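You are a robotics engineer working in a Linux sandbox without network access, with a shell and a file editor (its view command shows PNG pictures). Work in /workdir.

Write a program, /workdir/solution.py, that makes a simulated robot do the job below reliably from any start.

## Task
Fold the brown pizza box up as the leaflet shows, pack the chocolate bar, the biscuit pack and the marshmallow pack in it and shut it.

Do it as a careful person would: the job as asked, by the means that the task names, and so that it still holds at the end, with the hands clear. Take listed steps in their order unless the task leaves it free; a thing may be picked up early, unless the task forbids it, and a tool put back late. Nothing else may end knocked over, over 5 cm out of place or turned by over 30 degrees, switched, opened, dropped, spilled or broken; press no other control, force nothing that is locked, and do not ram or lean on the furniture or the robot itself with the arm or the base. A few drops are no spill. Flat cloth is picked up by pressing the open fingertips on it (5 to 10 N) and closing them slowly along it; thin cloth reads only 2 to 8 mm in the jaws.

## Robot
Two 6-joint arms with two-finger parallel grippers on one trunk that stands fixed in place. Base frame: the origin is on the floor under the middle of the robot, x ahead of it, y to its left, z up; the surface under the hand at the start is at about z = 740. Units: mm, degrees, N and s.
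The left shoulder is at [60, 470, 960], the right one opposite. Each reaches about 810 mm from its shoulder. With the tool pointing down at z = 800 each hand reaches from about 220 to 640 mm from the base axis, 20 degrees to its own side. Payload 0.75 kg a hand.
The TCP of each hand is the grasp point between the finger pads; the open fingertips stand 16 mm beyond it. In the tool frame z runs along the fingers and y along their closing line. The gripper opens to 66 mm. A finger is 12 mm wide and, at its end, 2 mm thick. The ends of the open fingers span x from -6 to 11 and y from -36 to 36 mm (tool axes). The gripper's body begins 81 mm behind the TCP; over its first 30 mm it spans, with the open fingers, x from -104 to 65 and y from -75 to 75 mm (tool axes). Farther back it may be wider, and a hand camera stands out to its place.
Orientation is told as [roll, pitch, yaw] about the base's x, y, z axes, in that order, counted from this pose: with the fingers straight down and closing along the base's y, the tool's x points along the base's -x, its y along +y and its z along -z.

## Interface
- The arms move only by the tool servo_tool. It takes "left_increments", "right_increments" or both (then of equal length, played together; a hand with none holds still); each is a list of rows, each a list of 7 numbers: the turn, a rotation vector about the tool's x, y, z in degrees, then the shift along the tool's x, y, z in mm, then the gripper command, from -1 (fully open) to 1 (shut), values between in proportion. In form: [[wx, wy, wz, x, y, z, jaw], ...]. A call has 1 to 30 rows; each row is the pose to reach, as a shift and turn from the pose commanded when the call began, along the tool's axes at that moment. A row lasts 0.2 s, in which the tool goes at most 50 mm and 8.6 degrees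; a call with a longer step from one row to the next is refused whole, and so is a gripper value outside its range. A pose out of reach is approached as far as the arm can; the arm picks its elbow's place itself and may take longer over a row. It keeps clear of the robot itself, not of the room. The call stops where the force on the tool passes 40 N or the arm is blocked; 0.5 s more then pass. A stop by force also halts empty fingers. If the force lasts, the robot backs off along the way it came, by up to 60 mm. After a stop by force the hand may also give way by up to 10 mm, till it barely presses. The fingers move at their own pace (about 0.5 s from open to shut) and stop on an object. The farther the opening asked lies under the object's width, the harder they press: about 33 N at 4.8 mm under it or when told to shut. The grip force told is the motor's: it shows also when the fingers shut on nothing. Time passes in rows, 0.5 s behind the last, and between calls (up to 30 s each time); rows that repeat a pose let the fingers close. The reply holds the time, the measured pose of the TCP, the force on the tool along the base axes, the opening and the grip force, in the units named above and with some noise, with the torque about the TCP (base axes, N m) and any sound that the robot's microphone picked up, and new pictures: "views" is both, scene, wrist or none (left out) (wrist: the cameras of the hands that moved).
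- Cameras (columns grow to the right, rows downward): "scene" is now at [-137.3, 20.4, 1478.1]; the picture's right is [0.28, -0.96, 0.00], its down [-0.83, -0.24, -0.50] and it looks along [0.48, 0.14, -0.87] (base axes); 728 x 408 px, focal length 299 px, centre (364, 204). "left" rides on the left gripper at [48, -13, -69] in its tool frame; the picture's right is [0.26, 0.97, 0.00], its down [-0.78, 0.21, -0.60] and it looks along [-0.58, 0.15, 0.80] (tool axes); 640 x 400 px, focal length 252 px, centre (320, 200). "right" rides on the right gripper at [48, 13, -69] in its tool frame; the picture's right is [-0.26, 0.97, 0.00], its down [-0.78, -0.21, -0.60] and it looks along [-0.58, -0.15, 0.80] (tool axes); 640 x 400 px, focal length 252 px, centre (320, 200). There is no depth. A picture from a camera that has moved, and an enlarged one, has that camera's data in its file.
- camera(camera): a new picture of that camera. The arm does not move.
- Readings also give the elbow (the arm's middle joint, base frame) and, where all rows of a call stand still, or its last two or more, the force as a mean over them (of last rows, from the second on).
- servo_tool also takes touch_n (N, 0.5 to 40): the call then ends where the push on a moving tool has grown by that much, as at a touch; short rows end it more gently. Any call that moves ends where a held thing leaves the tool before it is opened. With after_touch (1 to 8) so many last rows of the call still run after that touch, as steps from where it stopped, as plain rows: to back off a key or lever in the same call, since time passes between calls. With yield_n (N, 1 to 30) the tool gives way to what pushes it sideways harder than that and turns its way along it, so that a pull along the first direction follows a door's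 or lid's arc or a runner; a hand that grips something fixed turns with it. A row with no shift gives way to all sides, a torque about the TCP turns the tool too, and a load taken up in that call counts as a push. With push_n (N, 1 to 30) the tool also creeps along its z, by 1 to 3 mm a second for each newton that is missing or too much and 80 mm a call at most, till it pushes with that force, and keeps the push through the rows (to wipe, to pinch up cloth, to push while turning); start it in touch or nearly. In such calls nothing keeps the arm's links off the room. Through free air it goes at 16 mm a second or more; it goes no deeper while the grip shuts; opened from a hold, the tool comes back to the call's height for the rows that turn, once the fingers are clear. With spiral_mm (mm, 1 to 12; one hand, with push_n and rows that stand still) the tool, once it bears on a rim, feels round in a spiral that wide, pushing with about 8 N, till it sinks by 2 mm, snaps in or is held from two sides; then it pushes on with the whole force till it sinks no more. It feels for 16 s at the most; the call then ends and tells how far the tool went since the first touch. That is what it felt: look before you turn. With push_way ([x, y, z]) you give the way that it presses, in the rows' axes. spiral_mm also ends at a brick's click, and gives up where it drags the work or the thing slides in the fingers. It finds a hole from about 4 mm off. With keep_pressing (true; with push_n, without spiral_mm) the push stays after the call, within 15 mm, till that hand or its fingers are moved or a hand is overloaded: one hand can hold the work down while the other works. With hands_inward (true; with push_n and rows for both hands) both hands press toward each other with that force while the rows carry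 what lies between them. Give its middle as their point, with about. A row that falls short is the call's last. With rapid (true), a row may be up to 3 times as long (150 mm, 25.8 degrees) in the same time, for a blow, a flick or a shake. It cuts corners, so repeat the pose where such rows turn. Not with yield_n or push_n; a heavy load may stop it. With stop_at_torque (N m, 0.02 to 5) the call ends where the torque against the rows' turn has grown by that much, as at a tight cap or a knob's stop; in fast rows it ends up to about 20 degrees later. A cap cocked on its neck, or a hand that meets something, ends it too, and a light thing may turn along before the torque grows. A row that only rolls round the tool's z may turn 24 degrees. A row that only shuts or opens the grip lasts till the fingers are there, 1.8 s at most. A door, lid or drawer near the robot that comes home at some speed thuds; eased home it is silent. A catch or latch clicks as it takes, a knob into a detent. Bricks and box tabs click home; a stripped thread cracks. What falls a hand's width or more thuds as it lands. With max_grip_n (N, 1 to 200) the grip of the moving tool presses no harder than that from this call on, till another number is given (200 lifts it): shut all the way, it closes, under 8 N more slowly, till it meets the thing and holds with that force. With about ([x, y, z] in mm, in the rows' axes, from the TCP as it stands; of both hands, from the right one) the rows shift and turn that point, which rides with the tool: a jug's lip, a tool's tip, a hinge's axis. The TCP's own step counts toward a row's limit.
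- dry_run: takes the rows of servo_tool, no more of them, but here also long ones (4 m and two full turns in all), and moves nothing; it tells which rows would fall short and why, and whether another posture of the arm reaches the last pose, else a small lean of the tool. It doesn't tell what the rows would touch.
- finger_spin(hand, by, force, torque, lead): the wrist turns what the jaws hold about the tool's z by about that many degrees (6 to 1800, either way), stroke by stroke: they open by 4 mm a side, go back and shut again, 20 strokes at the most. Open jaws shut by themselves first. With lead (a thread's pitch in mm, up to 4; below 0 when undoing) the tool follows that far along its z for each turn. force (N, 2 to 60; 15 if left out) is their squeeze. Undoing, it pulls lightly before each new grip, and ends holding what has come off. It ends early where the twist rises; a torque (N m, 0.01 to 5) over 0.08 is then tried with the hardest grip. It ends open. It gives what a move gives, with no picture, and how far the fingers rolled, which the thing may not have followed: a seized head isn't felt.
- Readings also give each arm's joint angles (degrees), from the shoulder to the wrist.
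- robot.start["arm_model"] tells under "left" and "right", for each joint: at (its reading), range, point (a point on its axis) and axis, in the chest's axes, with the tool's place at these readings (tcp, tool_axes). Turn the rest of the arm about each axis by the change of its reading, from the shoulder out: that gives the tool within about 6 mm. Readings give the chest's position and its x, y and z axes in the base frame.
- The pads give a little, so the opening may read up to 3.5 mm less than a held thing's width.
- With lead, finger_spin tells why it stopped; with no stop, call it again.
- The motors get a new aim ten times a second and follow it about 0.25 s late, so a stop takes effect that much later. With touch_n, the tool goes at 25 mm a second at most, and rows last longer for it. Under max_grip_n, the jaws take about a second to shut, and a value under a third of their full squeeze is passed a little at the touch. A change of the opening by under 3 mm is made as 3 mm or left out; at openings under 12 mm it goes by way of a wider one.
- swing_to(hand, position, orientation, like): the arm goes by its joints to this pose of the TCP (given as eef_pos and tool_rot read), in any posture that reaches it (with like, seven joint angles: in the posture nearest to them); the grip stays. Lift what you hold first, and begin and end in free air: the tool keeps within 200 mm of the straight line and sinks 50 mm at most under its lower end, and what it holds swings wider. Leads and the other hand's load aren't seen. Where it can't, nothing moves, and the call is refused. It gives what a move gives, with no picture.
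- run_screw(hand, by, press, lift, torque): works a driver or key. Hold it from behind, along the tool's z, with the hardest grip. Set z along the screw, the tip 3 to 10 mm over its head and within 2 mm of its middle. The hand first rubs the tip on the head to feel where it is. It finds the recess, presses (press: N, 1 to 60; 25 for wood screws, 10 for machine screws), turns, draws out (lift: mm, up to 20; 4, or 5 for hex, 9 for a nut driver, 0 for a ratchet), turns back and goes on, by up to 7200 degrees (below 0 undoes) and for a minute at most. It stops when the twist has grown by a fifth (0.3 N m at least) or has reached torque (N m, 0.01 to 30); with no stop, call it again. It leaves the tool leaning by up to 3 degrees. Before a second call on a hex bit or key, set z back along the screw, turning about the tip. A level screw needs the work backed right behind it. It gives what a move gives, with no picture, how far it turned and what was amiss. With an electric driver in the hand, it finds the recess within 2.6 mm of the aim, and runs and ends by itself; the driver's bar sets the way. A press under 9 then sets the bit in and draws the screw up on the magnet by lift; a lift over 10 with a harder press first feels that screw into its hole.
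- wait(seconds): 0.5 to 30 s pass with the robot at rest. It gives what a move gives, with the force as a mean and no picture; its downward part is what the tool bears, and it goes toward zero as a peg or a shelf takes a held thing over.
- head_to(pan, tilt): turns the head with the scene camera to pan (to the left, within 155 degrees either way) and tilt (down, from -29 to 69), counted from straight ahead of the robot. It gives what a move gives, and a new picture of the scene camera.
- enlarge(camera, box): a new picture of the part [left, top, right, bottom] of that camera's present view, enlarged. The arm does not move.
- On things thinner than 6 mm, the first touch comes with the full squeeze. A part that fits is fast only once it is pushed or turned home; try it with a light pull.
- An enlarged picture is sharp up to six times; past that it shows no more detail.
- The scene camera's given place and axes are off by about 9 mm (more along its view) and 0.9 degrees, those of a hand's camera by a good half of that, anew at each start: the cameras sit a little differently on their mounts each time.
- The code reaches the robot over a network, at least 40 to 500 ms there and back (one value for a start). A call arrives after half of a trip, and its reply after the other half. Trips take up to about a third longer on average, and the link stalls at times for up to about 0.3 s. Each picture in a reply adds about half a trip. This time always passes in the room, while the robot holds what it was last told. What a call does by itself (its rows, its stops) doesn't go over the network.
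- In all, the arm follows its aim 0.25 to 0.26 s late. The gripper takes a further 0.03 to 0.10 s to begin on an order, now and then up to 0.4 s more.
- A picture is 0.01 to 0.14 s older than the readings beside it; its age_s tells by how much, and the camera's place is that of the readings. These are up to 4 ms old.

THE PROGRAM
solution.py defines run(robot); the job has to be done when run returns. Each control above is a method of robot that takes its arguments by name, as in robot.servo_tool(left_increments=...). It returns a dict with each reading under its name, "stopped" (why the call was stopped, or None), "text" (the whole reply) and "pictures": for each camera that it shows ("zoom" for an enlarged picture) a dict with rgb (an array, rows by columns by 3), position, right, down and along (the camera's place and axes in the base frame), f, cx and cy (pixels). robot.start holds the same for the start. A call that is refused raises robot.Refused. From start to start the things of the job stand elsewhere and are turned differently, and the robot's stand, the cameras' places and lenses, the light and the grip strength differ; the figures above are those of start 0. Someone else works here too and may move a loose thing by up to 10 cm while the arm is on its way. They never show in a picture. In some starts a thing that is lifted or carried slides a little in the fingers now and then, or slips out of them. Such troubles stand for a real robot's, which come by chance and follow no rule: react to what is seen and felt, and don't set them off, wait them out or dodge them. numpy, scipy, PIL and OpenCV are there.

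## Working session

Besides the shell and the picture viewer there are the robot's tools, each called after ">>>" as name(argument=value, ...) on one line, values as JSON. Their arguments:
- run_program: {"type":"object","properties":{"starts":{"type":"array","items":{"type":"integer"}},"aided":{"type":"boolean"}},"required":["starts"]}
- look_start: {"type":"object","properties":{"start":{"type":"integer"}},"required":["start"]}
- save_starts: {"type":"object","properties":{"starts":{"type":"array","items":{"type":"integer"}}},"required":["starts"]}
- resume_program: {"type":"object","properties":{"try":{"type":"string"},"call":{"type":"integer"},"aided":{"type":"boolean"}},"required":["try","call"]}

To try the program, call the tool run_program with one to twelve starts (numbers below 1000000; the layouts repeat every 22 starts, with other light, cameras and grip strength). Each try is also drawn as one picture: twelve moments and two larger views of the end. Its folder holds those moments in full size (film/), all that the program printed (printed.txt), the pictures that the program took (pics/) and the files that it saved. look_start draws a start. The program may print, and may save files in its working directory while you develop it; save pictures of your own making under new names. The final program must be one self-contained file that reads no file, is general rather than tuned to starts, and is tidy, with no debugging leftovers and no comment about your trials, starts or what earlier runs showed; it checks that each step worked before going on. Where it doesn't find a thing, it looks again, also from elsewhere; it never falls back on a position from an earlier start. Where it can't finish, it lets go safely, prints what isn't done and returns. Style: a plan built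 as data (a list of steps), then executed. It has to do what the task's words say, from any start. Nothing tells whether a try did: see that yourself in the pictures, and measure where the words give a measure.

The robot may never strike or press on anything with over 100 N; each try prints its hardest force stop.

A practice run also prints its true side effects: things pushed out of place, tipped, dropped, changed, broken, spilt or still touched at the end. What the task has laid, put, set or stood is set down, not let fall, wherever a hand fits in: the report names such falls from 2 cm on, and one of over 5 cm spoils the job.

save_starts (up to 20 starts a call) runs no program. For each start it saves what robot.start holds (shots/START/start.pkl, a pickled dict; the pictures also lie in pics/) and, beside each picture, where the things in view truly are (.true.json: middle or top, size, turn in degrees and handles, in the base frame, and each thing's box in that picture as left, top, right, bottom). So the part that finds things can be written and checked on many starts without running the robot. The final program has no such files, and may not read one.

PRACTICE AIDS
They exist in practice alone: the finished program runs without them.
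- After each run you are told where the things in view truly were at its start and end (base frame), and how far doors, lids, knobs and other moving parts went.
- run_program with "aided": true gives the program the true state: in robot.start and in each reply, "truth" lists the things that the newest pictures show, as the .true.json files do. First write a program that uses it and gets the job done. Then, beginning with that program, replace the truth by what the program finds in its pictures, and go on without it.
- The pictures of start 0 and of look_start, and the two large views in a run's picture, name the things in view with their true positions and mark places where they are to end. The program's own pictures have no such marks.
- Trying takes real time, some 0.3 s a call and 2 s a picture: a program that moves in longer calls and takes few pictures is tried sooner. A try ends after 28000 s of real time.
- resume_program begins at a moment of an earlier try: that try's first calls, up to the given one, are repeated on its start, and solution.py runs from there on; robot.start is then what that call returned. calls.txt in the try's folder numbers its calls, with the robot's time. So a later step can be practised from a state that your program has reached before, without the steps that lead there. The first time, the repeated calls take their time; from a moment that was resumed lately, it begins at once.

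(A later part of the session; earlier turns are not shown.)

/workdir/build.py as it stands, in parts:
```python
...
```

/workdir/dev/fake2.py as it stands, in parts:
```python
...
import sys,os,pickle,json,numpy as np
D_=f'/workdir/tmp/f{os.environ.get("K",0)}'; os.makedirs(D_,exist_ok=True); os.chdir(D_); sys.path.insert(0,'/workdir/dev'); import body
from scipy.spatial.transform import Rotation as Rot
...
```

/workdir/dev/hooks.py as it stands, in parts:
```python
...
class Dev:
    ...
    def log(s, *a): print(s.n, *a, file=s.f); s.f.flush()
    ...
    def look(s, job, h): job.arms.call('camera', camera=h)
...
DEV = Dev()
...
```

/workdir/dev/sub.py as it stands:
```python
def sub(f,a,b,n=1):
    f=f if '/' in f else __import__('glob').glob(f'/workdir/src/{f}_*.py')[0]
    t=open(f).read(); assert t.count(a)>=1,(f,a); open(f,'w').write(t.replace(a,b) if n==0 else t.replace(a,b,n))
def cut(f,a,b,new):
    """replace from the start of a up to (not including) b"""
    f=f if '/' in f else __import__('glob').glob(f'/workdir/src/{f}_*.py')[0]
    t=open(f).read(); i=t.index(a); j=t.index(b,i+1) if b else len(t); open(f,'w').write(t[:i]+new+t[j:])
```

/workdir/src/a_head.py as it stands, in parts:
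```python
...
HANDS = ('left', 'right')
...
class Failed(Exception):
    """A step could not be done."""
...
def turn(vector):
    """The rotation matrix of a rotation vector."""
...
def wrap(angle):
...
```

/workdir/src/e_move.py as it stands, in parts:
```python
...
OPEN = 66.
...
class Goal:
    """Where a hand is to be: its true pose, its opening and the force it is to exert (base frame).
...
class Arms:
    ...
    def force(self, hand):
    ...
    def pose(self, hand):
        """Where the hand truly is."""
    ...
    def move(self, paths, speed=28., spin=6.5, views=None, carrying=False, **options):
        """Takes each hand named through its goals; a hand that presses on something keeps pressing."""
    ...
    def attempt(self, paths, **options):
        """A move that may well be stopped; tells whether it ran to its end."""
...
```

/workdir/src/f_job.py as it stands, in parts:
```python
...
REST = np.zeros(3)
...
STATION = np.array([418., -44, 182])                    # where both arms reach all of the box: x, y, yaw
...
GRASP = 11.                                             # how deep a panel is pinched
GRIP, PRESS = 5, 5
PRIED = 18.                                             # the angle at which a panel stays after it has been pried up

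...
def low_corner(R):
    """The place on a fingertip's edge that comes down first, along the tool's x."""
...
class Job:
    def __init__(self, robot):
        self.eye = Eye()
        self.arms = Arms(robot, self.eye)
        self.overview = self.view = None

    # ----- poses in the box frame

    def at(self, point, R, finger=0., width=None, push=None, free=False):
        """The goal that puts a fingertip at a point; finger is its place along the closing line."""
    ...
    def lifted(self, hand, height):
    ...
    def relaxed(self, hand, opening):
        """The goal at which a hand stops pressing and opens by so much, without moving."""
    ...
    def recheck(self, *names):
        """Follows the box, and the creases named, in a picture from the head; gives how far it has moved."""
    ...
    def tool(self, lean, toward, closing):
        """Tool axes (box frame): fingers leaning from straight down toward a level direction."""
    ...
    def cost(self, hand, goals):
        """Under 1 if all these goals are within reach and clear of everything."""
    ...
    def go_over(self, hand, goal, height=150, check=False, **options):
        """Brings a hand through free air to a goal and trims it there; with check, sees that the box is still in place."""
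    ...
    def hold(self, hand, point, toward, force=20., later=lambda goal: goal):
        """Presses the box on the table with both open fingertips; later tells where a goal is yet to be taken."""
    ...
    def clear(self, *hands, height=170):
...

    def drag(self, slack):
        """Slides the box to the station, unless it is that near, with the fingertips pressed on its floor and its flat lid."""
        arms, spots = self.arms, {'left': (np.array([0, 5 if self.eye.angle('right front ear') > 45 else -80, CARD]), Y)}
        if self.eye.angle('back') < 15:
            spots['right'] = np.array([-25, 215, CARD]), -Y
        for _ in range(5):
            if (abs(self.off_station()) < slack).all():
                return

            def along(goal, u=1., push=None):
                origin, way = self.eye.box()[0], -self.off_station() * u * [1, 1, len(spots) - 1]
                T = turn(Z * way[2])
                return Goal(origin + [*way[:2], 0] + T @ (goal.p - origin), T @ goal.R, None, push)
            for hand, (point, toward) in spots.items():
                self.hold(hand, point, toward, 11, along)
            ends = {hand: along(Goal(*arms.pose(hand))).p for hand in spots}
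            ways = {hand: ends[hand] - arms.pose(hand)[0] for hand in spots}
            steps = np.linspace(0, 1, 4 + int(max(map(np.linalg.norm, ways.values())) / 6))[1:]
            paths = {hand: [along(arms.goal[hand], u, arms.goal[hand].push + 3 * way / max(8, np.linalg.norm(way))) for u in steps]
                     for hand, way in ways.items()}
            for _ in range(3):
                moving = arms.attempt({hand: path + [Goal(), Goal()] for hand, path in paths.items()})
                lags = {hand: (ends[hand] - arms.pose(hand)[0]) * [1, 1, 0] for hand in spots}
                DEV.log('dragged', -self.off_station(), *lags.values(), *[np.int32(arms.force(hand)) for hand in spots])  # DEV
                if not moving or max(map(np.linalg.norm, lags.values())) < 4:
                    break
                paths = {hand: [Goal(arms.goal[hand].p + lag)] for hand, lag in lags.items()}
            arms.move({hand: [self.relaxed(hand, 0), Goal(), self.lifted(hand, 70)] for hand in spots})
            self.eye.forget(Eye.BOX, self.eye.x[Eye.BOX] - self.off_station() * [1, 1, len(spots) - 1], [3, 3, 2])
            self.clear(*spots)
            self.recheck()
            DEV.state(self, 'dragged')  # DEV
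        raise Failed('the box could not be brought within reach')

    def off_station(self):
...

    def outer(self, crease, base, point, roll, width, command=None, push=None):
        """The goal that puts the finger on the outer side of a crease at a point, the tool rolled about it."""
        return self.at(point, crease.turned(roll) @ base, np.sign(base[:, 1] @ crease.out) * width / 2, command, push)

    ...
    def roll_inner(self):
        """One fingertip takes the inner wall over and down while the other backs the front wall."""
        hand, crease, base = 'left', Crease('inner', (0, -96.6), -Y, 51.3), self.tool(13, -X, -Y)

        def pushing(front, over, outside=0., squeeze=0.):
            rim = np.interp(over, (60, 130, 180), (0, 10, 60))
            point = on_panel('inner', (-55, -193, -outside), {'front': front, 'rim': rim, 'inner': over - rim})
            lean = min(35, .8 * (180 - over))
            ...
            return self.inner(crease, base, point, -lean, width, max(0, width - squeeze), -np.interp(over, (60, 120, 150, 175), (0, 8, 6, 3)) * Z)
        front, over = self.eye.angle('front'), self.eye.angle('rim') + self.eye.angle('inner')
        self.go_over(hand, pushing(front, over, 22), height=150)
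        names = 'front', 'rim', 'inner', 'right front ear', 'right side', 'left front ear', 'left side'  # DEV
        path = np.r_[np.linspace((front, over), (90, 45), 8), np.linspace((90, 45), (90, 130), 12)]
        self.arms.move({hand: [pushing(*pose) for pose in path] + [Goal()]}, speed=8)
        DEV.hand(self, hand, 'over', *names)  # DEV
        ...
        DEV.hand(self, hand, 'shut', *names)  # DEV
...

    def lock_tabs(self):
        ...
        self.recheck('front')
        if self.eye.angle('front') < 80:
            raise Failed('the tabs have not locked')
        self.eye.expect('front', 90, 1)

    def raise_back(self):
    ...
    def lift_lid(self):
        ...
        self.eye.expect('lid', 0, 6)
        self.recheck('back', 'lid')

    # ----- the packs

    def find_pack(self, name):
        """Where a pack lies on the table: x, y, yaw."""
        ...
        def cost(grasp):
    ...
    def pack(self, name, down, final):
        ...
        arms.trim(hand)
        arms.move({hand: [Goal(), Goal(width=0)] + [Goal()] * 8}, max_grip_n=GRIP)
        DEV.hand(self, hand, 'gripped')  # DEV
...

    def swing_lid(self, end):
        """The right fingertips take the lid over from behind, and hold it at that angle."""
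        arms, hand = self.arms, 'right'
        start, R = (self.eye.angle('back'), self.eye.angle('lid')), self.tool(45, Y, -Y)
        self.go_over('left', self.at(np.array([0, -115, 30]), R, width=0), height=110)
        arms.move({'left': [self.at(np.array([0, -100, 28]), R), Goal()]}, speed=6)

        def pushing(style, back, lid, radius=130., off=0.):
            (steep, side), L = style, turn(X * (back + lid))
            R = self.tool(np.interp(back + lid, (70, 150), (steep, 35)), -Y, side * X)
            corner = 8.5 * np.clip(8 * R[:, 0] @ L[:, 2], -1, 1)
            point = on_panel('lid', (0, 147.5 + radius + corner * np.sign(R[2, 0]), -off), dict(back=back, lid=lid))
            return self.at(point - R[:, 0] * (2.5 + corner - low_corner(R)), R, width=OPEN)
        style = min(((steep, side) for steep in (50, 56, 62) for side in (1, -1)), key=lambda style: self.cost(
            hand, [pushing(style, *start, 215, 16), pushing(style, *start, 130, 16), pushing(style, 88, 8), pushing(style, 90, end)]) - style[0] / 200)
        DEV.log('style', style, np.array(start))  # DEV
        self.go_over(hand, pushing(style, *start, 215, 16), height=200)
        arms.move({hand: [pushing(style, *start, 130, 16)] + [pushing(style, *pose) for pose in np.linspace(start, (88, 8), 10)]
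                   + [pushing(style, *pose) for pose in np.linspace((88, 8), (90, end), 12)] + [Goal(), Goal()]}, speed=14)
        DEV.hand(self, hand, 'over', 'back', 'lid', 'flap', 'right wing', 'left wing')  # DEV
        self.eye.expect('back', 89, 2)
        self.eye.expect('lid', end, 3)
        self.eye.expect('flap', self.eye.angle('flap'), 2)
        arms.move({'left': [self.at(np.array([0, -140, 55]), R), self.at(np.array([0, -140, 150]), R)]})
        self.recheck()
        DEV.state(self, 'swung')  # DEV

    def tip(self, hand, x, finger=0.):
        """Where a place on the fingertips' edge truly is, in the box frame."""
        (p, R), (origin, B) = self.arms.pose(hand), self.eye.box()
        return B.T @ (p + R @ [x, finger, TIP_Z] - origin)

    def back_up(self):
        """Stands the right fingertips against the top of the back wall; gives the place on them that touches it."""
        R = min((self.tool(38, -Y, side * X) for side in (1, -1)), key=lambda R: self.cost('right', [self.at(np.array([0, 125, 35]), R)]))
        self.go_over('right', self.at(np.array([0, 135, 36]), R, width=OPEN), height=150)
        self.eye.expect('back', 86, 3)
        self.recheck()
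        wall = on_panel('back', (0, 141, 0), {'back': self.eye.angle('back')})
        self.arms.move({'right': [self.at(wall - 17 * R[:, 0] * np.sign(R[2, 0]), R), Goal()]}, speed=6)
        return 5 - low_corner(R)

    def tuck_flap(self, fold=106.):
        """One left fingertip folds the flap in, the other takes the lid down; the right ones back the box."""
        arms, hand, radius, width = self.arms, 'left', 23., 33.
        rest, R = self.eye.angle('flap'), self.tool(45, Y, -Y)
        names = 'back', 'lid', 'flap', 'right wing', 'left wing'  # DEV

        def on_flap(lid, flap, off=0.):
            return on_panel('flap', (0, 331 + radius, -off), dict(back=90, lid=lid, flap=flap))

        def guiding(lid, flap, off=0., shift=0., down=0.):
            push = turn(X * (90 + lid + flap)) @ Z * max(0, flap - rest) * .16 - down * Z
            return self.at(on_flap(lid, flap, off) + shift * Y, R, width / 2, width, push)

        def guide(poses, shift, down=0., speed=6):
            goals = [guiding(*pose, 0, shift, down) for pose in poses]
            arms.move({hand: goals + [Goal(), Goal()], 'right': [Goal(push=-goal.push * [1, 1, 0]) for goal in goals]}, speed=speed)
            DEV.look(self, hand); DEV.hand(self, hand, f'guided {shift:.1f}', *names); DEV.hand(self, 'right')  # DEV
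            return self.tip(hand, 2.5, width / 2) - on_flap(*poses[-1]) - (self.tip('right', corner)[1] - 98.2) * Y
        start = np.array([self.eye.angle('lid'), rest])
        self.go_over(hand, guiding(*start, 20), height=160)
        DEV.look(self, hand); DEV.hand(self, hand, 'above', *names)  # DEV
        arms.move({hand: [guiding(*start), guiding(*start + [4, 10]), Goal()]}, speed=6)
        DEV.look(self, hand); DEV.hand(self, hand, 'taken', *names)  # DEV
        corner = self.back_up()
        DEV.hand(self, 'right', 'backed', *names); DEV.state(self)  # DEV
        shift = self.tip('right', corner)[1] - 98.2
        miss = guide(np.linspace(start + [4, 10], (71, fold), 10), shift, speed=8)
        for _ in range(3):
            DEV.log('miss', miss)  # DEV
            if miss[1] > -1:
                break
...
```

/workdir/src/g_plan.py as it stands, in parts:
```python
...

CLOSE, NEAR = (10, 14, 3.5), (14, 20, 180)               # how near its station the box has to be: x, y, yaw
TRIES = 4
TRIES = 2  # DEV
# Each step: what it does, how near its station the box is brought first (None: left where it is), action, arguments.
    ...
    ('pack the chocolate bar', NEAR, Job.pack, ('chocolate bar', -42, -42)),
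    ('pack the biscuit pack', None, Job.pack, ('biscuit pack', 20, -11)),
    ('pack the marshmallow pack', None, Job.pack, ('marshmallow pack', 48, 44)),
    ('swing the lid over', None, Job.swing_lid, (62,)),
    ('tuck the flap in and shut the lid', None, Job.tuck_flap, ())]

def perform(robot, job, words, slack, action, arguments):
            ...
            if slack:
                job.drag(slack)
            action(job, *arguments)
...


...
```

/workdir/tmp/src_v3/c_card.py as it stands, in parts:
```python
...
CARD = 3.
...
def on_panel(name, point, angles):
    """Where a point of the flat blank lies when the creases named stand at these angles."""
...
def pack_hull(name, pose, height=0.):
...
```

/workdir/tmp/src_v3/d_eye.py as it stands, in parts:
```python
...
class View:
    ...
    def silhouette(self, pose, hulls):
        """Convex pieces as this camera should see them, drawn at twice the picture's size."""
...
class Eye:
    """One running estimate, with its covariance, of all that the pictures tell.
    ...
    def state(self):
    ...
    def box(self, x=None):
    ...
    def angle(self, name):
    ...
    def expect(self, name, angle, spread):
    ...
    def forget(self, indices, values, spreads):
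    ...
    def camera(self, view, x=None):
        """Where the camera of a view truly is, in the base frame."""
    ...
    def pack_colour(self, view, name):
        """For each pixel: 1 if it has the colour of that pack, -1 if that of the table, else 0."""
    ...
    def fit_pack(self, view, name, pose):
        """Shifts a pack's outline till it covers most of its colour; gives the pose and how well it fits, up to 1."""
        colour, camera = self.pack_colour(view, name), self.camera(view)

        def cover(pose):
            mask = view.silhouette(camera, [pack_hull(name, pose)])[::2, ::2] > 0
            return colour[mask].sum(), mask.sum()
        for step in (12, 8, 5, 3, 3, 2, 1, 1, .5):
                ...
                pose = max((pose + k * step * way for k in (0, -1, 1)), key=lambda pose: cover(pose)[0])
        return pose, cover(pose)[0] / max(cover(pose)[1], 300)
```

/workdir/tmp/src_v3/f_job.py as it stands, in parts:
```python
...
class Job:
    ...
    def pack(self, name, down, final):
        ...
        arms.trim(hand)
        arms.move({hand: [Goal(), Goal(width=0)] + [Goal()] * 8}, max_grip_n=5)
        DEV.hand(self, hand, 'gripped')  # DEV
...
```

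```bash
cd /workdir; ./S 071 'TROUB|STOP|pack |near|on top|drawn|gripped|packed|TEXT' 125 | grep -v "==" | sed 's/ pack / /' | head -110
```

```text
# 071_start112
54 chocolate bar [255. 294.8 109. ] 0.44 [250. 296. -74.]
55 chocolate bar [254.4 297.1 107.3] 0.37 [250. 296. -74.]
56 chocolate bar [252.5 293. 108.7] 0.32 [250. 296. -74.]
56 TROUBLE perform find_pack <run_path>.Failed: the chocolate bar is not to be seen
59 chocolate bar [255.1 294.3 109.4] 0.43 [250. 296. -74.]
60 chocolate bar [253.4 297. 107.3] 0.37 [250. 296. -74.]
61 chocolate bar [253.9 292.4 108.7] 0.32 [250. 296. -74.]
61 TROUBLE perform find_pack <run_path>.Failed: the chocolate bar is not to be seen
64 chocolate bar [255. 294.8 109. ] 0.45 [250. 296. -74.]
65 chocolate bar [254.4 297.1 107.3] 0.37 [250. 296. -74.]
66 chocolate bar [252.5 293. 109.4] 0.32 [250. 296. -74.]
66 TROUBLE perform find_pack <run_path>.Failed: the chocolate bar is not to be seen
# 071_start15
25 chocolate bar [370.9 270.2 93.6] 0.74 [369. 263. 92.]
26 near [368.9 268.6 93.2] 0.82 [369. 263. 92.]
27 near [368.9 269.1 93.2] 0.77 [369. 263. 92.]
29 gripped l [5 -324 4] [44 -325 4] F [2 0 0] w 39.8 g 5.7
36 packed [-40.8 4.6 10. ] -91.0 0
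37 biscuit pack [543.8 285.1 75.5] 0.97 [543. 279. -107.]
38 near [543.1 284.8 73.4] 1.0 [543. 279. -107.]
39 near [543.6 284.6 74.1] 0.99 [543. 279. -107.]
41 gripped l [-170 -316 8] [-132 -330 8] F [4 -1 3] w 41.0 g 5.5
48 packed [-7.8 2.6 13. ] 91.0 0
49 marshmallow pack [687.5 276. 79.5] 0.83 [685. 267. 78.]
50 near [681.8 274. 76.3] 0.87 [685. 267. 78.]
51 on top l [-274 -283 20] [-290 -321 20] F [3 0 4] w 41.0 g 0.0
53 drawn l [-190 -317 20] [-206 -355 20] F [-7 2 -2] w 40.6 g 0.0
55 marshmallow pack [600.6 302.9 77.3] 0.81 [599. 294. 78.]
56 near [597.8 301.5 78.4] 0.92 [599. 294. 78.]
57 near [597.8 301.5 78.4] 0.84 [599. 294. 78.]
59 gripped l [-178 -344 5] [-219 -331 4] F [4 0 0] w 42.9 g 6.7
67 packed [41.2 2.1 13. ] -89.0 0
# 071_start21
43 chocolate bar [394.1 249.1 85.8] 0.76 [395. 243. 85.]
44 near [391.3 245.3 85.8] 0.77 [395. 243. 85.]
45 near [391.3 245.3 85.8] 0.76 [395. 243. 85.]
47 gripped l [-18 -292 4] [21 -297 4] F [2 0 0] w 39.8 g 5.7
54 packed [-42. 0.9 10. ] -90.0 0
55 biscuit pack [463. 304.5 91.4] 0.96 [465. 300. -87.]
56 near [459.7 299. 92.8] 1.0 [465. 300. -87.]
57 near [459.3 298.5 92.4] 1.0 [465. 300. -87.]
59 gripped l [-47 -343 8] [-88 -342 8] F [1 -1 2] w 41.1 g 5.5
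66 packed [-7.1 -1.5 13. ] 90.0 0
67 marshmallow pack [671.5 281.7 83. ] 0.97 [670. 276. 84.]
68 near [665.3 276.4 84. ] 0.91 [670. 276. 84.]
69 on top l [-260 -288 23] [-274 -325 23] F [0 0 6] w 39.5 g 0.0
71 drawn l [-191 -315 23] [-206 -352 23] F [-7 2 0] w 39.5 g 0.0
73 marshmallow pack [601.5 303.9 83.7] 0.89 [601. 298. 84.]
74 near [595.7 296.1 82.7] 0.85 [601. 298. 84.]
75 near [595.6 295.1 82.7] 0.81 [601. 298. 84.]
77 gripped l [-175 -335 5] [-218 -327 4] F [0 0 2] w 43.4 g 3.9
85 packed [41.8 -4.9 13. ] -90.0 0
# 071_start29
38 chocolate bar [560.4 356.4 0.7] 0.68 [562. 355. 2.]
39 near [558.4 355.9 1. ] 0.82 [562. 355. 2.]
40 near [558.9 355.9 1.4] 0.8 [562. 355. 2.]
42 gripped l [-148 -378 6] [-148 -417 6] F [0 0 1] w 39.7 g 9.7
50 packed [-43. 0.8 10. ] 90.0 0
51 biscuit pack [367. 295.5 0. ] 0.97 [369. 295. -180.]
52 near [365. 295. 0.] 1.0 [369. 295. -180.]
53 near [365. 295. 0.3] 0.99 [369. 295. -180.]
55 gripped l [50 -321 8] [49 -362 8] F [0 0 3] w 40.3 g 10.2
62 packed [-7.9 4.1 13. ] 90.0 0
63 marshmallow pack [568.2 229. 165.9] 0.99 [568. 227. -14.]
64 near [565.6 227.4 164.2] 0.89 [568. 227. -14.]
65 near [565.6 227.4 164.9] 0.92 [568. 227. -14.]
67 gripped l [-137 -250 7] [-149 -291 7] F [2 -1 2] w 42.8 g 9.8
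74 packed [42. 0.3 13. ] 91.0 0
# 071_start34
25 chocolate bar [308.5 283.3 112.9] 0.78 [311. 282. -68.]
26 near [306.4 281.9 112.2] 0.77 [311. 282. -68.]
27 near [306.9 282. 111.8] 0.77 [311. 282. -68.]
29 gripped l [101 -324 4] [63 -336 4] F [1 -1 3] w 39.8 g 6.9
37 packed [-42.8 4. 10. ] -90.0 0
38 biscuit pack [531.2 271.4 99.5] 0.99 [531. 270. 97.]
39 near [526.3 270.3 97.4] 1.0 [531. 270. 97.]
40 near [526.2 270.8 97.7] 0.99 [531. 270. 97.]
42 gripped l [-115 -304 7] [-156 -307 8] F [3 -1 1] w 41.0 g 6.0
49 packed [-6.8 4.4 13. ] -90.0 0
50 marshmallow pack [622. 262.5 76.2] 0.93 [622. 261. -104.]
51 near [616.5 261. 75.2] 0.9 [622. 261. -104.]
52 on top l [-212 -275 21] [-227 -310 21] F [0 -1 5] w 38.7 g 0.0
54 drawn l [-183 -288 21] [-198 -323 21] F [-6 1 0] w 38.7 g 0.0
56 marshmallow pack [591. 272.6 74.5] 0.88 [593. 272. -104.]
57 near [588.8 272.1 75.2] 0.87 [593. 272. -104.]
58 near [588.3 272.3 75.2] 0.87 [593. 272. -104.]
60 gripped l [-169 -313 7] [-210 -300 6] F [2 0 3] w 43.2 g 7.3
67 packed [41.1 0.9 13. ] 90.0 0
# 071_start39
25 chocolate bar [330.2 290.9 125.6] 0.77 [324. 289. -55.]
26 near [327.8 289.1 124.9] 0.77 [324. 289. -55.]
27 near [328.5 289. 125.3] 0.77 [324. 289. -55.]
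29 gripped l [73 -336 3] [38 -356 3] F [3 -3 1] w 39.8 g 9.6
37 packed [-40.9 2.6 9. ] -91.0 0
38 biscuit pack [480.3 274.2 66. ] 0.96 [474. 273. -113.]
39 near [477.3 273.1 66.7] 0.99 [474. 273. -113.]
40 near [476.9 272.1 67.1] 0.98 [474. 273. -113.]
42 gripped l [-110 -307 9] [-75 -326 9] F [1 0 2] w 40.2 g 9.7
50 packed [-4.4 8.3 13. ] -90.0 0
51 marshmallow pack [660. 208. 102.4] 0.92 [650. 206. 102.]
52 near [653.2 208.1 103.4] 0.81 [650. 206. 102.]
53 on top l [-247 -225 19] [-265 -261 19] F [8 -5 7] w 40.2 g 0.1
55 drawn l [-171 -265 19] [-190 -300 19] F [-6 4 0] w 40.2 g 0.0
57 marshmallow pack [583.6 240.9 100.6] 0.94 [575. 240. 102.]
58 near [578.9 244.5 101.7] 0.91 [575. 240. 102.]
59 near [578.9 244.5 102. ] 0.85 [575. 240. 102.]
61 gripped l [-161 -282 7] [-203 -288 7] F [2 0 1] w 42.5 g 10.0
68 packed [40.5 6.2 13. ] -90.0 0
```

```bash
cd /workdir; ./S 071 'dragged' 110
```

```text
# 071_start112
20 dragged [-5.2 -18.3 14.8] [-12.2 -14. 0. ] [8.5 -5.5 -0. ] [0 7 9] [-10 -2 22]
21 dragged [-5.2 -18.3 14.8] [-4.6 -3.1 0. ] [2.1 -3.2 -0. ] [4 4 10] [-11 0 23]
22 dragged [-5.2 -18.3 14.8] [0.6 1.7 0. ] [1.8 -3.1 -0. ] [3 4 8] [-11 2 21]
25 dragged box [429.7 -34. 176.3] 0.97 [424.0, -35.0, 742.0] 176.0 0 
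34 dragged [-11.7 -10. 5.7] [-12.2 -12.6 -0. ] [5.1 -4.6 0. ] [1 5 11] [-7 3 11]
35 dragged [-11.7 -10. 5.7] [-7.4 -5.9 0. ] [2.1 -2.5 -0. ] [2 6 10] [-6 1 12]
36 dragged [-11.7 -10. 5.7] [-0.6 0.1 0. ] [0.8 -1.5 -0. ] [3 6 12] [-7 2 13]
39 dragged box [428.7 -38. 178.2] 0.97 [424.0, -39.0, 742.0] 178.0 0 
48 dragged [-10.8 -5.9 3.8] [-11.4 -9.2 0. ] [2.9 -2.3 -0. ] [3 2 9] [-2 0 10]
49 dragged [-10.8 -5.9 3.8] [-10.4 -8.5 0. ] [2.2 -1.8 -0. ] [6 3 11] [-6 1 11]
50 dragged [-10.8 -5.9 3.8] [0.8 0.5 0. ] [0.7 -0.4 -0. ] [4 5 9] [-6 1 12]
53 dragged box [427.5 -39.9 178.8] 0.98 [423.0, -40.0, 742.0] 179.0 0 
# 071_start15
19 dragged [-34.2 32.7 -13.3] [1.7 0.4 0. ] [-3.9 12.1 -0. ] [0 -2 10] [4 -3 9]
20 dragged [-34.2 32.7 -13.3] [1.5 0.2 0. ] [-3.9 8.9 -0. ] [0 -1 11] [2 -9 12]
21 dragged [-34.2 32.7 -13.3] [1.2 -0.2 0. ] [3.1 -6. -0. ] [-3 2 14] [3 -4 8]
24 dragged box [423.8 -51.3 185.1] 0.99 [422.0, -58.0, 742.0] 185.0 0 
# 071_start21
23 dragged [-20.1 40.5 -19.2] [10.9 7.6 -0. ] [-3.8 12.3 0. ] [-2 -2 11] [5 -2 11]
24 dragged [-20.1 40.5 -19.2] [10.2 6.5 -0. ] [-4.1 10.9 -0. ] [-8 0 14] [1 -8 16]
25 dragged [-20.1 40.5 -19.2] [7.3 4.5 -0. ] [-0.8 -1.4 -0. ] [-8 0 17] [3 -6 13]
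28 dragged box [417.7 -57.6 188.1] 0.96 [422.0, -61.0, 742.0] 188.0 0 
37 dragged [0.3 13.6 -6.1] [8.8 5.1 0. ] [-3. 6.5 -0. ] [-3 -1 9] [1 -1 11]
38 dragged [0.3 13.6 -6.1] [8. 4.6 -0. ] [-2.5 6. 0. ] [-4 -2 13] [3 -2 10]
39 dragged [0.3 13.6 -6.1] [2.6 1.7 0. ] [-1.8 2.3 -0. ] [-6 0 11] [3 -5 11]
42 dragged box [416.5 -49.1 184.3] 0.96 [421.0, -53.0, 742.0] 184.0 0 
# 071_start29
20 dragged [-45. 22.3 1.1] [-3.5 -3.5 0. ] [-2.5 8.9 -0. ] [4 -3 11] [4 -1 9]
21 dragged [-45. 22.3 1.1] [-3.6 -3.5 0. ] [-2.5 8.5 -0. ] [5 0 12] [0 -8 18]
22 dragged [-45. 22.3 1.1] [-3.5 -3.6 0. ] [-2.9 6.9 -0. ] [4 3 15] [-1 -11 19]
25 dragged box [430.2 -49.3 180.7] 0.99 [434.0, -50.0, 742.0] 181.0 0 
34 dragged [-12. 4.7 1.3] [-2.1 -1.9 0. ] [-1.6 3. 0. ] [5 -3 12] [5 -1 9]
37 dragged box [423.1 -45.9 181.3] 0.99 [427.0, -47.0, 742.0] 181.0 0 
# 071_start34
20 dragged [53.5 -6.8 -5.2] [7.2 -0. 0. ] [6.5 -1.6 0. ] [-9 7 13] [-5 -2 15]
21 dragged [53.5 -6.8 -5.2] [1.2 0.7 0. ] [1.9 -0.8 0. ] [-9 4 11] [-9 -1 17]
24 dragged box [410.4 -43.6 183.5] 0.98 [415.0, -45.0, 742.0] 184.0 0 
# 071_start39
19 dragged [35.4 20.9 -8.8] [20.1 13.5 0. ] [-3.7 8.6 -0. ] [-9 2 15] [2 -4 5]
20 dragged [35.4 20.9 -8.8] [2.9 6.1 0. ] [-1.9 -0.1 -0. ] [-8 0 15] [2 -3 6]
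21 dragged [35.4 20.9 -8.8] [-1.1 1.5 0. ] [1.1 -3.1 0. ] [0 -8 13] [7 -2 5]
24 dragged box [412.1 -51.7 184.5] 0.99 [407.0, -54.0, 742.0] 185.0 0 
```

```bash
cd /workdir; cat > tmp/e.py <<'E'
import sys; sys.path.insert(0,'/workdir/dev')
from sub import *
cut('f',"    def drag(self, slack):","    def outer(self",'''    def drag(self, slack):
        """Slides the box to the station, unless it is that near, with the fingertips pressed on its floor and its flat lid."""
        arms, spots = self.arms, {'left': (np.array([0, 5 if self.eye.angle('right front ear') > 45 else -70, CARD]), Y)}
        if self.eye.angle('back') < 15:
            spots['right'] = np.array([-25, 215, CARD]), -Y

        def way():
            off = STATION - self.eye.x[Eye.BOX]
            return np.r_[off[:2], wrap(off[2]) * (len(spots) - 1)]

        def along(goal, share=1.):
            origin, T = self.eye.box()[0], turn(Z * share * way()[2])
            p = origin + share * way() * [1, 1, 0] + T @ (goal.p - origin)
            return Goal(p, T @ goal.R, None, None if goal.push is None else goal.push * Z + 4 * (p - goal.p) / max(6, np.linalg.norm(p - goal.p)))
        for _ in range(4):
            if (abs(way()) < slack).all():
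                return
            for hand, (point, toward) in spots.items():
                self.hold(hand, point, toward, 11, along)
            for _ in range(5):
                shares = np.linspace(0, 1, 3 + int(np.linalg.norm(way() * [1, 1, 4]) / 7))[1:]
                moved = arms.attempt({hand: [along(arms.goal[hand], share) for share in shares] + [Goal()] for hand in spots})
                self.eye.forget(Eye.BOX, self.eye.x[Eye.BOX] + way() * (.8 if len(shares) > 5 else .4), [4, 4, 2])
                if DEV.fake: self.eye.x[Eye.BOX] += way()  # DEV
                self.recheck()
                DEV.log('dragged', way(), *[np.int32(arms.force(hand)) for hand in spots], *[arms.goal[hand].p - arms.pose(hand)[0] for hand in spots])  # DEV
                if not moved or (abs(way()) < (5, 6, 1.5)).all():
                    break
            self.clear(*spots)
            self.recheck()
            DEV.state(self, 'dragged')  # DEV
        raise Failed('the box could not be brought within reach')

''')
sub('d',"""        colour, camera = self.pack_colour(view, name), self.camera(view)

        def cover(pose):
            mask = view.silhouette(camera, [pack_hull(name, pose)])[::2, ::2] > 0
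""","""        colour, camera = self.pack_colour(view, name), self.camera(view)

        def cover(pose):
            mask = (view.silhouette(camera, [pack_hull(name, pose)]) > view.hidden)[::2, ::2]
""")
sub('d',"return pose, cover(pose)[0] / max(cover(pose)[1], 300)","return pose, cover(pose)[0] / max(cover(pose)[1], 250)")
sub('g',"('biscuit pack', 20, -11)","('biscuit pack', 20, -15)")
sub('g',"('marshmallow pack', 48, 44)","('marshmallow pack', 50, 46)")
sub('f',"GRIP, PRESS = 5, 5\n","")
sub('f',"-PRESS","-5",0)
sub('f',"max_grip_n=GRIP","max_grip_n=5")
# the lid
cut('f',"    def swing_lid(self","    def tip(self",'''    def swing_lid(self, end):
        """The right fingertips take the lid over from behind, and hold it at that angle; the left ones back the box."""
        arms, hand = self.arms, 'right'
        start, R = (self.eye.angle('back'), self.eye.angle('lid')), self.tool(45, Y, -Y)
        self.go_over('left', self.at(np.array([0, -120, 30]), R, width=0), height=110, check=True)
        arms.move({'left': [self.at(np.array([0, -100, 28]), R), Goal()]}, speed=6)

        def pushing(style, back, lid, radius=130., off=0.):
            (steep, side), L = style, turn(X * (back + lid))
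            R = self.tool(np.interp(back + lid, (70, 150), (steep, 35)), -Y, side * X)
            corner = 8.5 * np.clip(8 * R[:, 0] @ L[:, 2], -1, 1)
            point = on_panel('lid', (0, 147.5 + radius + corner * np.sign(R[2, 0]), -off), dict(back=back, lid=lid))
            return self.at(point - R[:, 0] * (2.5 + corner - low_corner(R)), R, width=OPEN)
        upright = 88, np.clip(sum(start) - 80, 8, end)
        style = min(product((50, 56, 62), (1, -1)), key=lambda style: self.cost(
            hand, [pushing(style, *start, 215, 16), pushing(style, *start, 130, 16), pushing(style, *upright), pushing(style, 90, end)]) - style[0] / 200)
        DEV.log('style', style, np.array(start))  # DEV
        self.go_over(hand, pushing(style, *start, 215 if sum(start) < 80 else 130, 16), height=200 if sum(start) < 50 else 270)
        arms.move({hand: [pushing(style, *start, 130, 16)] + [pushing(style, *pose) for pose in np.linspace(start, upright, 10)]
                   + [pushing(style, *pose) for pose in np.linspace(upright, (90, end), 12)] + [Goal(), Goal()]}, speed=14)
        DEV.hand(self, hand, 'over', 'back', 'lid', 'flap', 'right wing', 'left wing')  # DEV
        self.eye.expect('back', 89, 2)
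        self.eye.expect('lid', end, 3)
        self.eye.expect('flap', self.eye.angle('flap'), 2)
        arms.move({'left': [self.at(np.array([0, -140, 55]), R), self.at(np.array([0, -150, 150]), R)]})
        self.recheck()
        DEV.state(self, 'swung')  # DEV
        if abs(self.eye.angle('lid') - end) > 12:
            raise Failed('the lid has not come over')

''')
cut('f',"    def back_up(self",None,'''    def back_up(self):
        """Stands the right fingertips against the top of the back wall."""
        R = min((self.tool(38, -Y, side * X) for side in (1, -1)), key=lambda R: self.cost('right', [self.at(np.array([0, 125, 35]), R)]))
        self.go_over('right', self.at(np.array([0, 135, 36]), R, width=OPEN), height=150)
        self.eye.expect('back', 86, 3)
        self.recheck()
        wall = on_panel('back', (0, 141, 0), {'back': self.eye.angle('back')})
        self.arms.move({'right': [self.at(wall - 17 * R[:, 0] * np.sign(R[2, 0]), R), Goal()]}, speed=6)

    def tuck_flap(self, fold):
        """One left fingertip folds the flap in by that angle and the other takes the lid down; the right ones back the box."""
        arms, hand, radius, width = self.arms, 'left', 24., 33.
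        rest, R = self.eye.angle('flap'), self.tool(45, Y, -Y)
        names = 'back', 'lid', 'flap', 'right wing', 'left wing'  # DEV

        def on_flap(lid, flap, off=0.):
            """The place for the fingertip, when the lid would stand at that angle on an upright back wall."""
            back = min(90, self.eye.angle('back'))
            return on_panel('flap', (0, 331 + radius, -off), dict(back=back, lid=lid + 90 - back, flap=flap))

        def guiding(lid, flap, off=0., shift=REST, down=0.):
            push = turn(X * (90 + lid + flap)) @ Z * max(0, flap - rest) * .16 - down * Z
            return self.at(on_flap(lid, flap, off) + shift, R, width / 2, width, push)

        def guide(poses, shift, down=0., speed=6):
            """Gives the shift that makes up for what the fingertip lags."""
            goals = [guiding(*pose, 0, shift, down) for pose in poses]
            arms.move({hand: goals + [Goal(), Goal()], 'right': [Goal(push=-goal.push * [1, 1, 0]) for goal in goals]}, speed=speed)
            DEV.look(self, hand); DEV.hand(self, hand, f'guided {shift}', *names); DEV.hand(self, 'right')  # DEV
            return np.clip(shift + on_flap(*poses[-1]) - self.tip(hand, 2.5, width / 2), -9, 9)
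        start = np.array([self.eye.angle('lid') + self.eye.angle('back') - 90, rest])
        self.go_over(hand, guiding(*start, 20), height=160)
        DEV.look(self, hand); DEV.hand(self, hand, 'above', *names)  # DEV
        arms.move({hand: [guiding(*start), guiding(*start + [4, 10]), Goal()]}, speed=6)
        DEV.look(self, hand); DEV.hand(self, hand, 'taken', *names)  # DEV
        self.back_up()
        DEV.hand(self, 'right', 'backed', *names); DEV.state(self)  # DEV
        shift = guide(np.linspace(start + [4, 10], (68, fold - 14), 8), REST, speed=8)
        for lid in (71, 74):
            self.eye.expect('lid', lid, 4)
            self.eye.expect('flap', fold - 10, 8)
            shift = guide([(lid, fold - 4)], shift)
            self.recheck()
            DEV.state(self)  # DEV
        for lid in (77, 80, 83):
            shift = guide([(lid, fold)], shift, 2)
        top = self.tip(hand, 2.5, -width / 2)
        path = [self.at(top, self.tool(lean, Y, -Y), -w / 2, w, -2 * Z) for lean, w in ((38, 33), (31, 33), (25, 37), (22, 44), (22, 51), (22, 58))]
        arms.move({hand: path + [Goal()], 'right': [Goal(push=REST)]}, spin=4)
        DEV.look(self, hand); DEV.hand(self, hand, 'rolled', *names)  # DEV
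        goal = self.at(np.r_[top[:2], 54], self.tool(22, Y, -Y), -29, push=-3 * Z)
        for _ in range(4):
            arms.move({hand: [goal] + [Goal()] * 3}, speed=5)
            DEV.look(self, hand); DEV.hand(self, hand, 'pressed', *names)  # DEV
            excess = self.tip(hand, 2.5, -29)[2] - 53.5
            if excess < 1.2 or arms.force(hand)[2] > 12:
                break
            goal = Goal(push=arms.goal[hand].push - min(3, 1 + excess / 2) * Z)
        arms.move({hand: [Goal()] * 25})
        arms.move({hand: [self.relaxed(hand, 0), self.lifted(hand, 130)]}, speed=8)
        DEV.look(self, hand); DEV.hand(self, hand, 'off', *names)  # DEV
        arms.move({'right': [Goal(arms.goal['right'].p + self.eye.box()[1] @ Y * 20)]})

    def shut(self):
        """Swings the lid over and tucks its flap in; each new attempt folds the flap a little farther."""
        self.swing_lid(62)
        self.tuck += 3
        self.tuck_flap(self.tuck)
        self.clear(*HANDS)
        for name in ('back', 'lid', 'flap'):
            self.eye.expect(name, 90, 3)
        self.recheck('back', 'lid')
        DEV.state(self)  # DEV
        if self.eye.angle('back') + self.eye.angle('lid') < 175:
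            self.eye.expect('flap', 60, 8)
            raise Failed('the lid does not stay shut')


''')
sub('f',"        self.overview = self.view = None\n","        self.overview = self.view = None\n        self.tuck = 101                                 # how far the flap was last folded to get it in\n")
sub('g',"""    ('swing the lid over', None, Job.swing_lid, (62,)),
    ('tuck the flap in and shut the lid', None, Job.tuck_flap, ())]""","""    ('shut the lid and tuck its flap in', None, Job.shut, ())]""")
sub('f',"""        self.recheck('back', 'lid')

    # ----- the packs""","""        self.recheck('back', 'lid')
        if self.eye.angle('back') + self.eye.angle('lid') < 16:
            raise Failed('the lid has not stayed up')

    # ----- the packs""")
sub('f',"""        front, over = self.eye.angle('front'), self.eye.angle('rim') + self.eye.angle('inner')
""","""        if not self.arms.goal['right'].push.any():
            self.hold('right', np.array([0, 125, CARD]), -Y)
        front, over = self.eye.angle('front'), self.eye.angle('rim') + self.eye.angle('inner')
""")
sub('f',"path = np.r_[np.linspace((front, over), (90, 45), 8), np.linspace((90, 45), (90, 130), 12)]","upright = 90, max(45, over)\n        path = np.r_[np.linspace((front, over), upright, 8), np.linspace(upright, (90, 130), 12)]")
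sub('f',"""        if self.eye.angle('front') < 80:
""","""        if self.eye.angle('front') < 80:
            self.eye.expect('rim', 20, 10)
            self.eye.expect('inner', 70, 10)
""")
sub('g',"                job.drag(slack)","                job.drag(np.array(slack) / (1.4 if attempt else 1))")
sub('g',"TRIES = 2  # DEV","TRIES = 3  # DEV")
sub('g',"CLOSE, NEAR = (10, 14, 3.5), (14, 20, 180)               #","CLOSE, NEAR = (10, 14, 3.5), (14, 20, 20)               #")
E
python3 tmp/e.py; head -5 src/g_plan.py | cut -c1-140; python3 build.py dev/all.py; python3 dev/fake2.py 2 19 2>&1 | cut -c1-250; grep -E "TROUB" tmp/f0/log.txt
```

```text
# ------------------------------------------------------------------------------------------- the plan

CLOSE, NEAR = (10, 14, 3.5), (14, 20, 20)               # how near its station the box has to be: x, y, yaw
start 2 calls 400 pics 153 s 697  
start 19 calls 401 pics 153 s 699  
```

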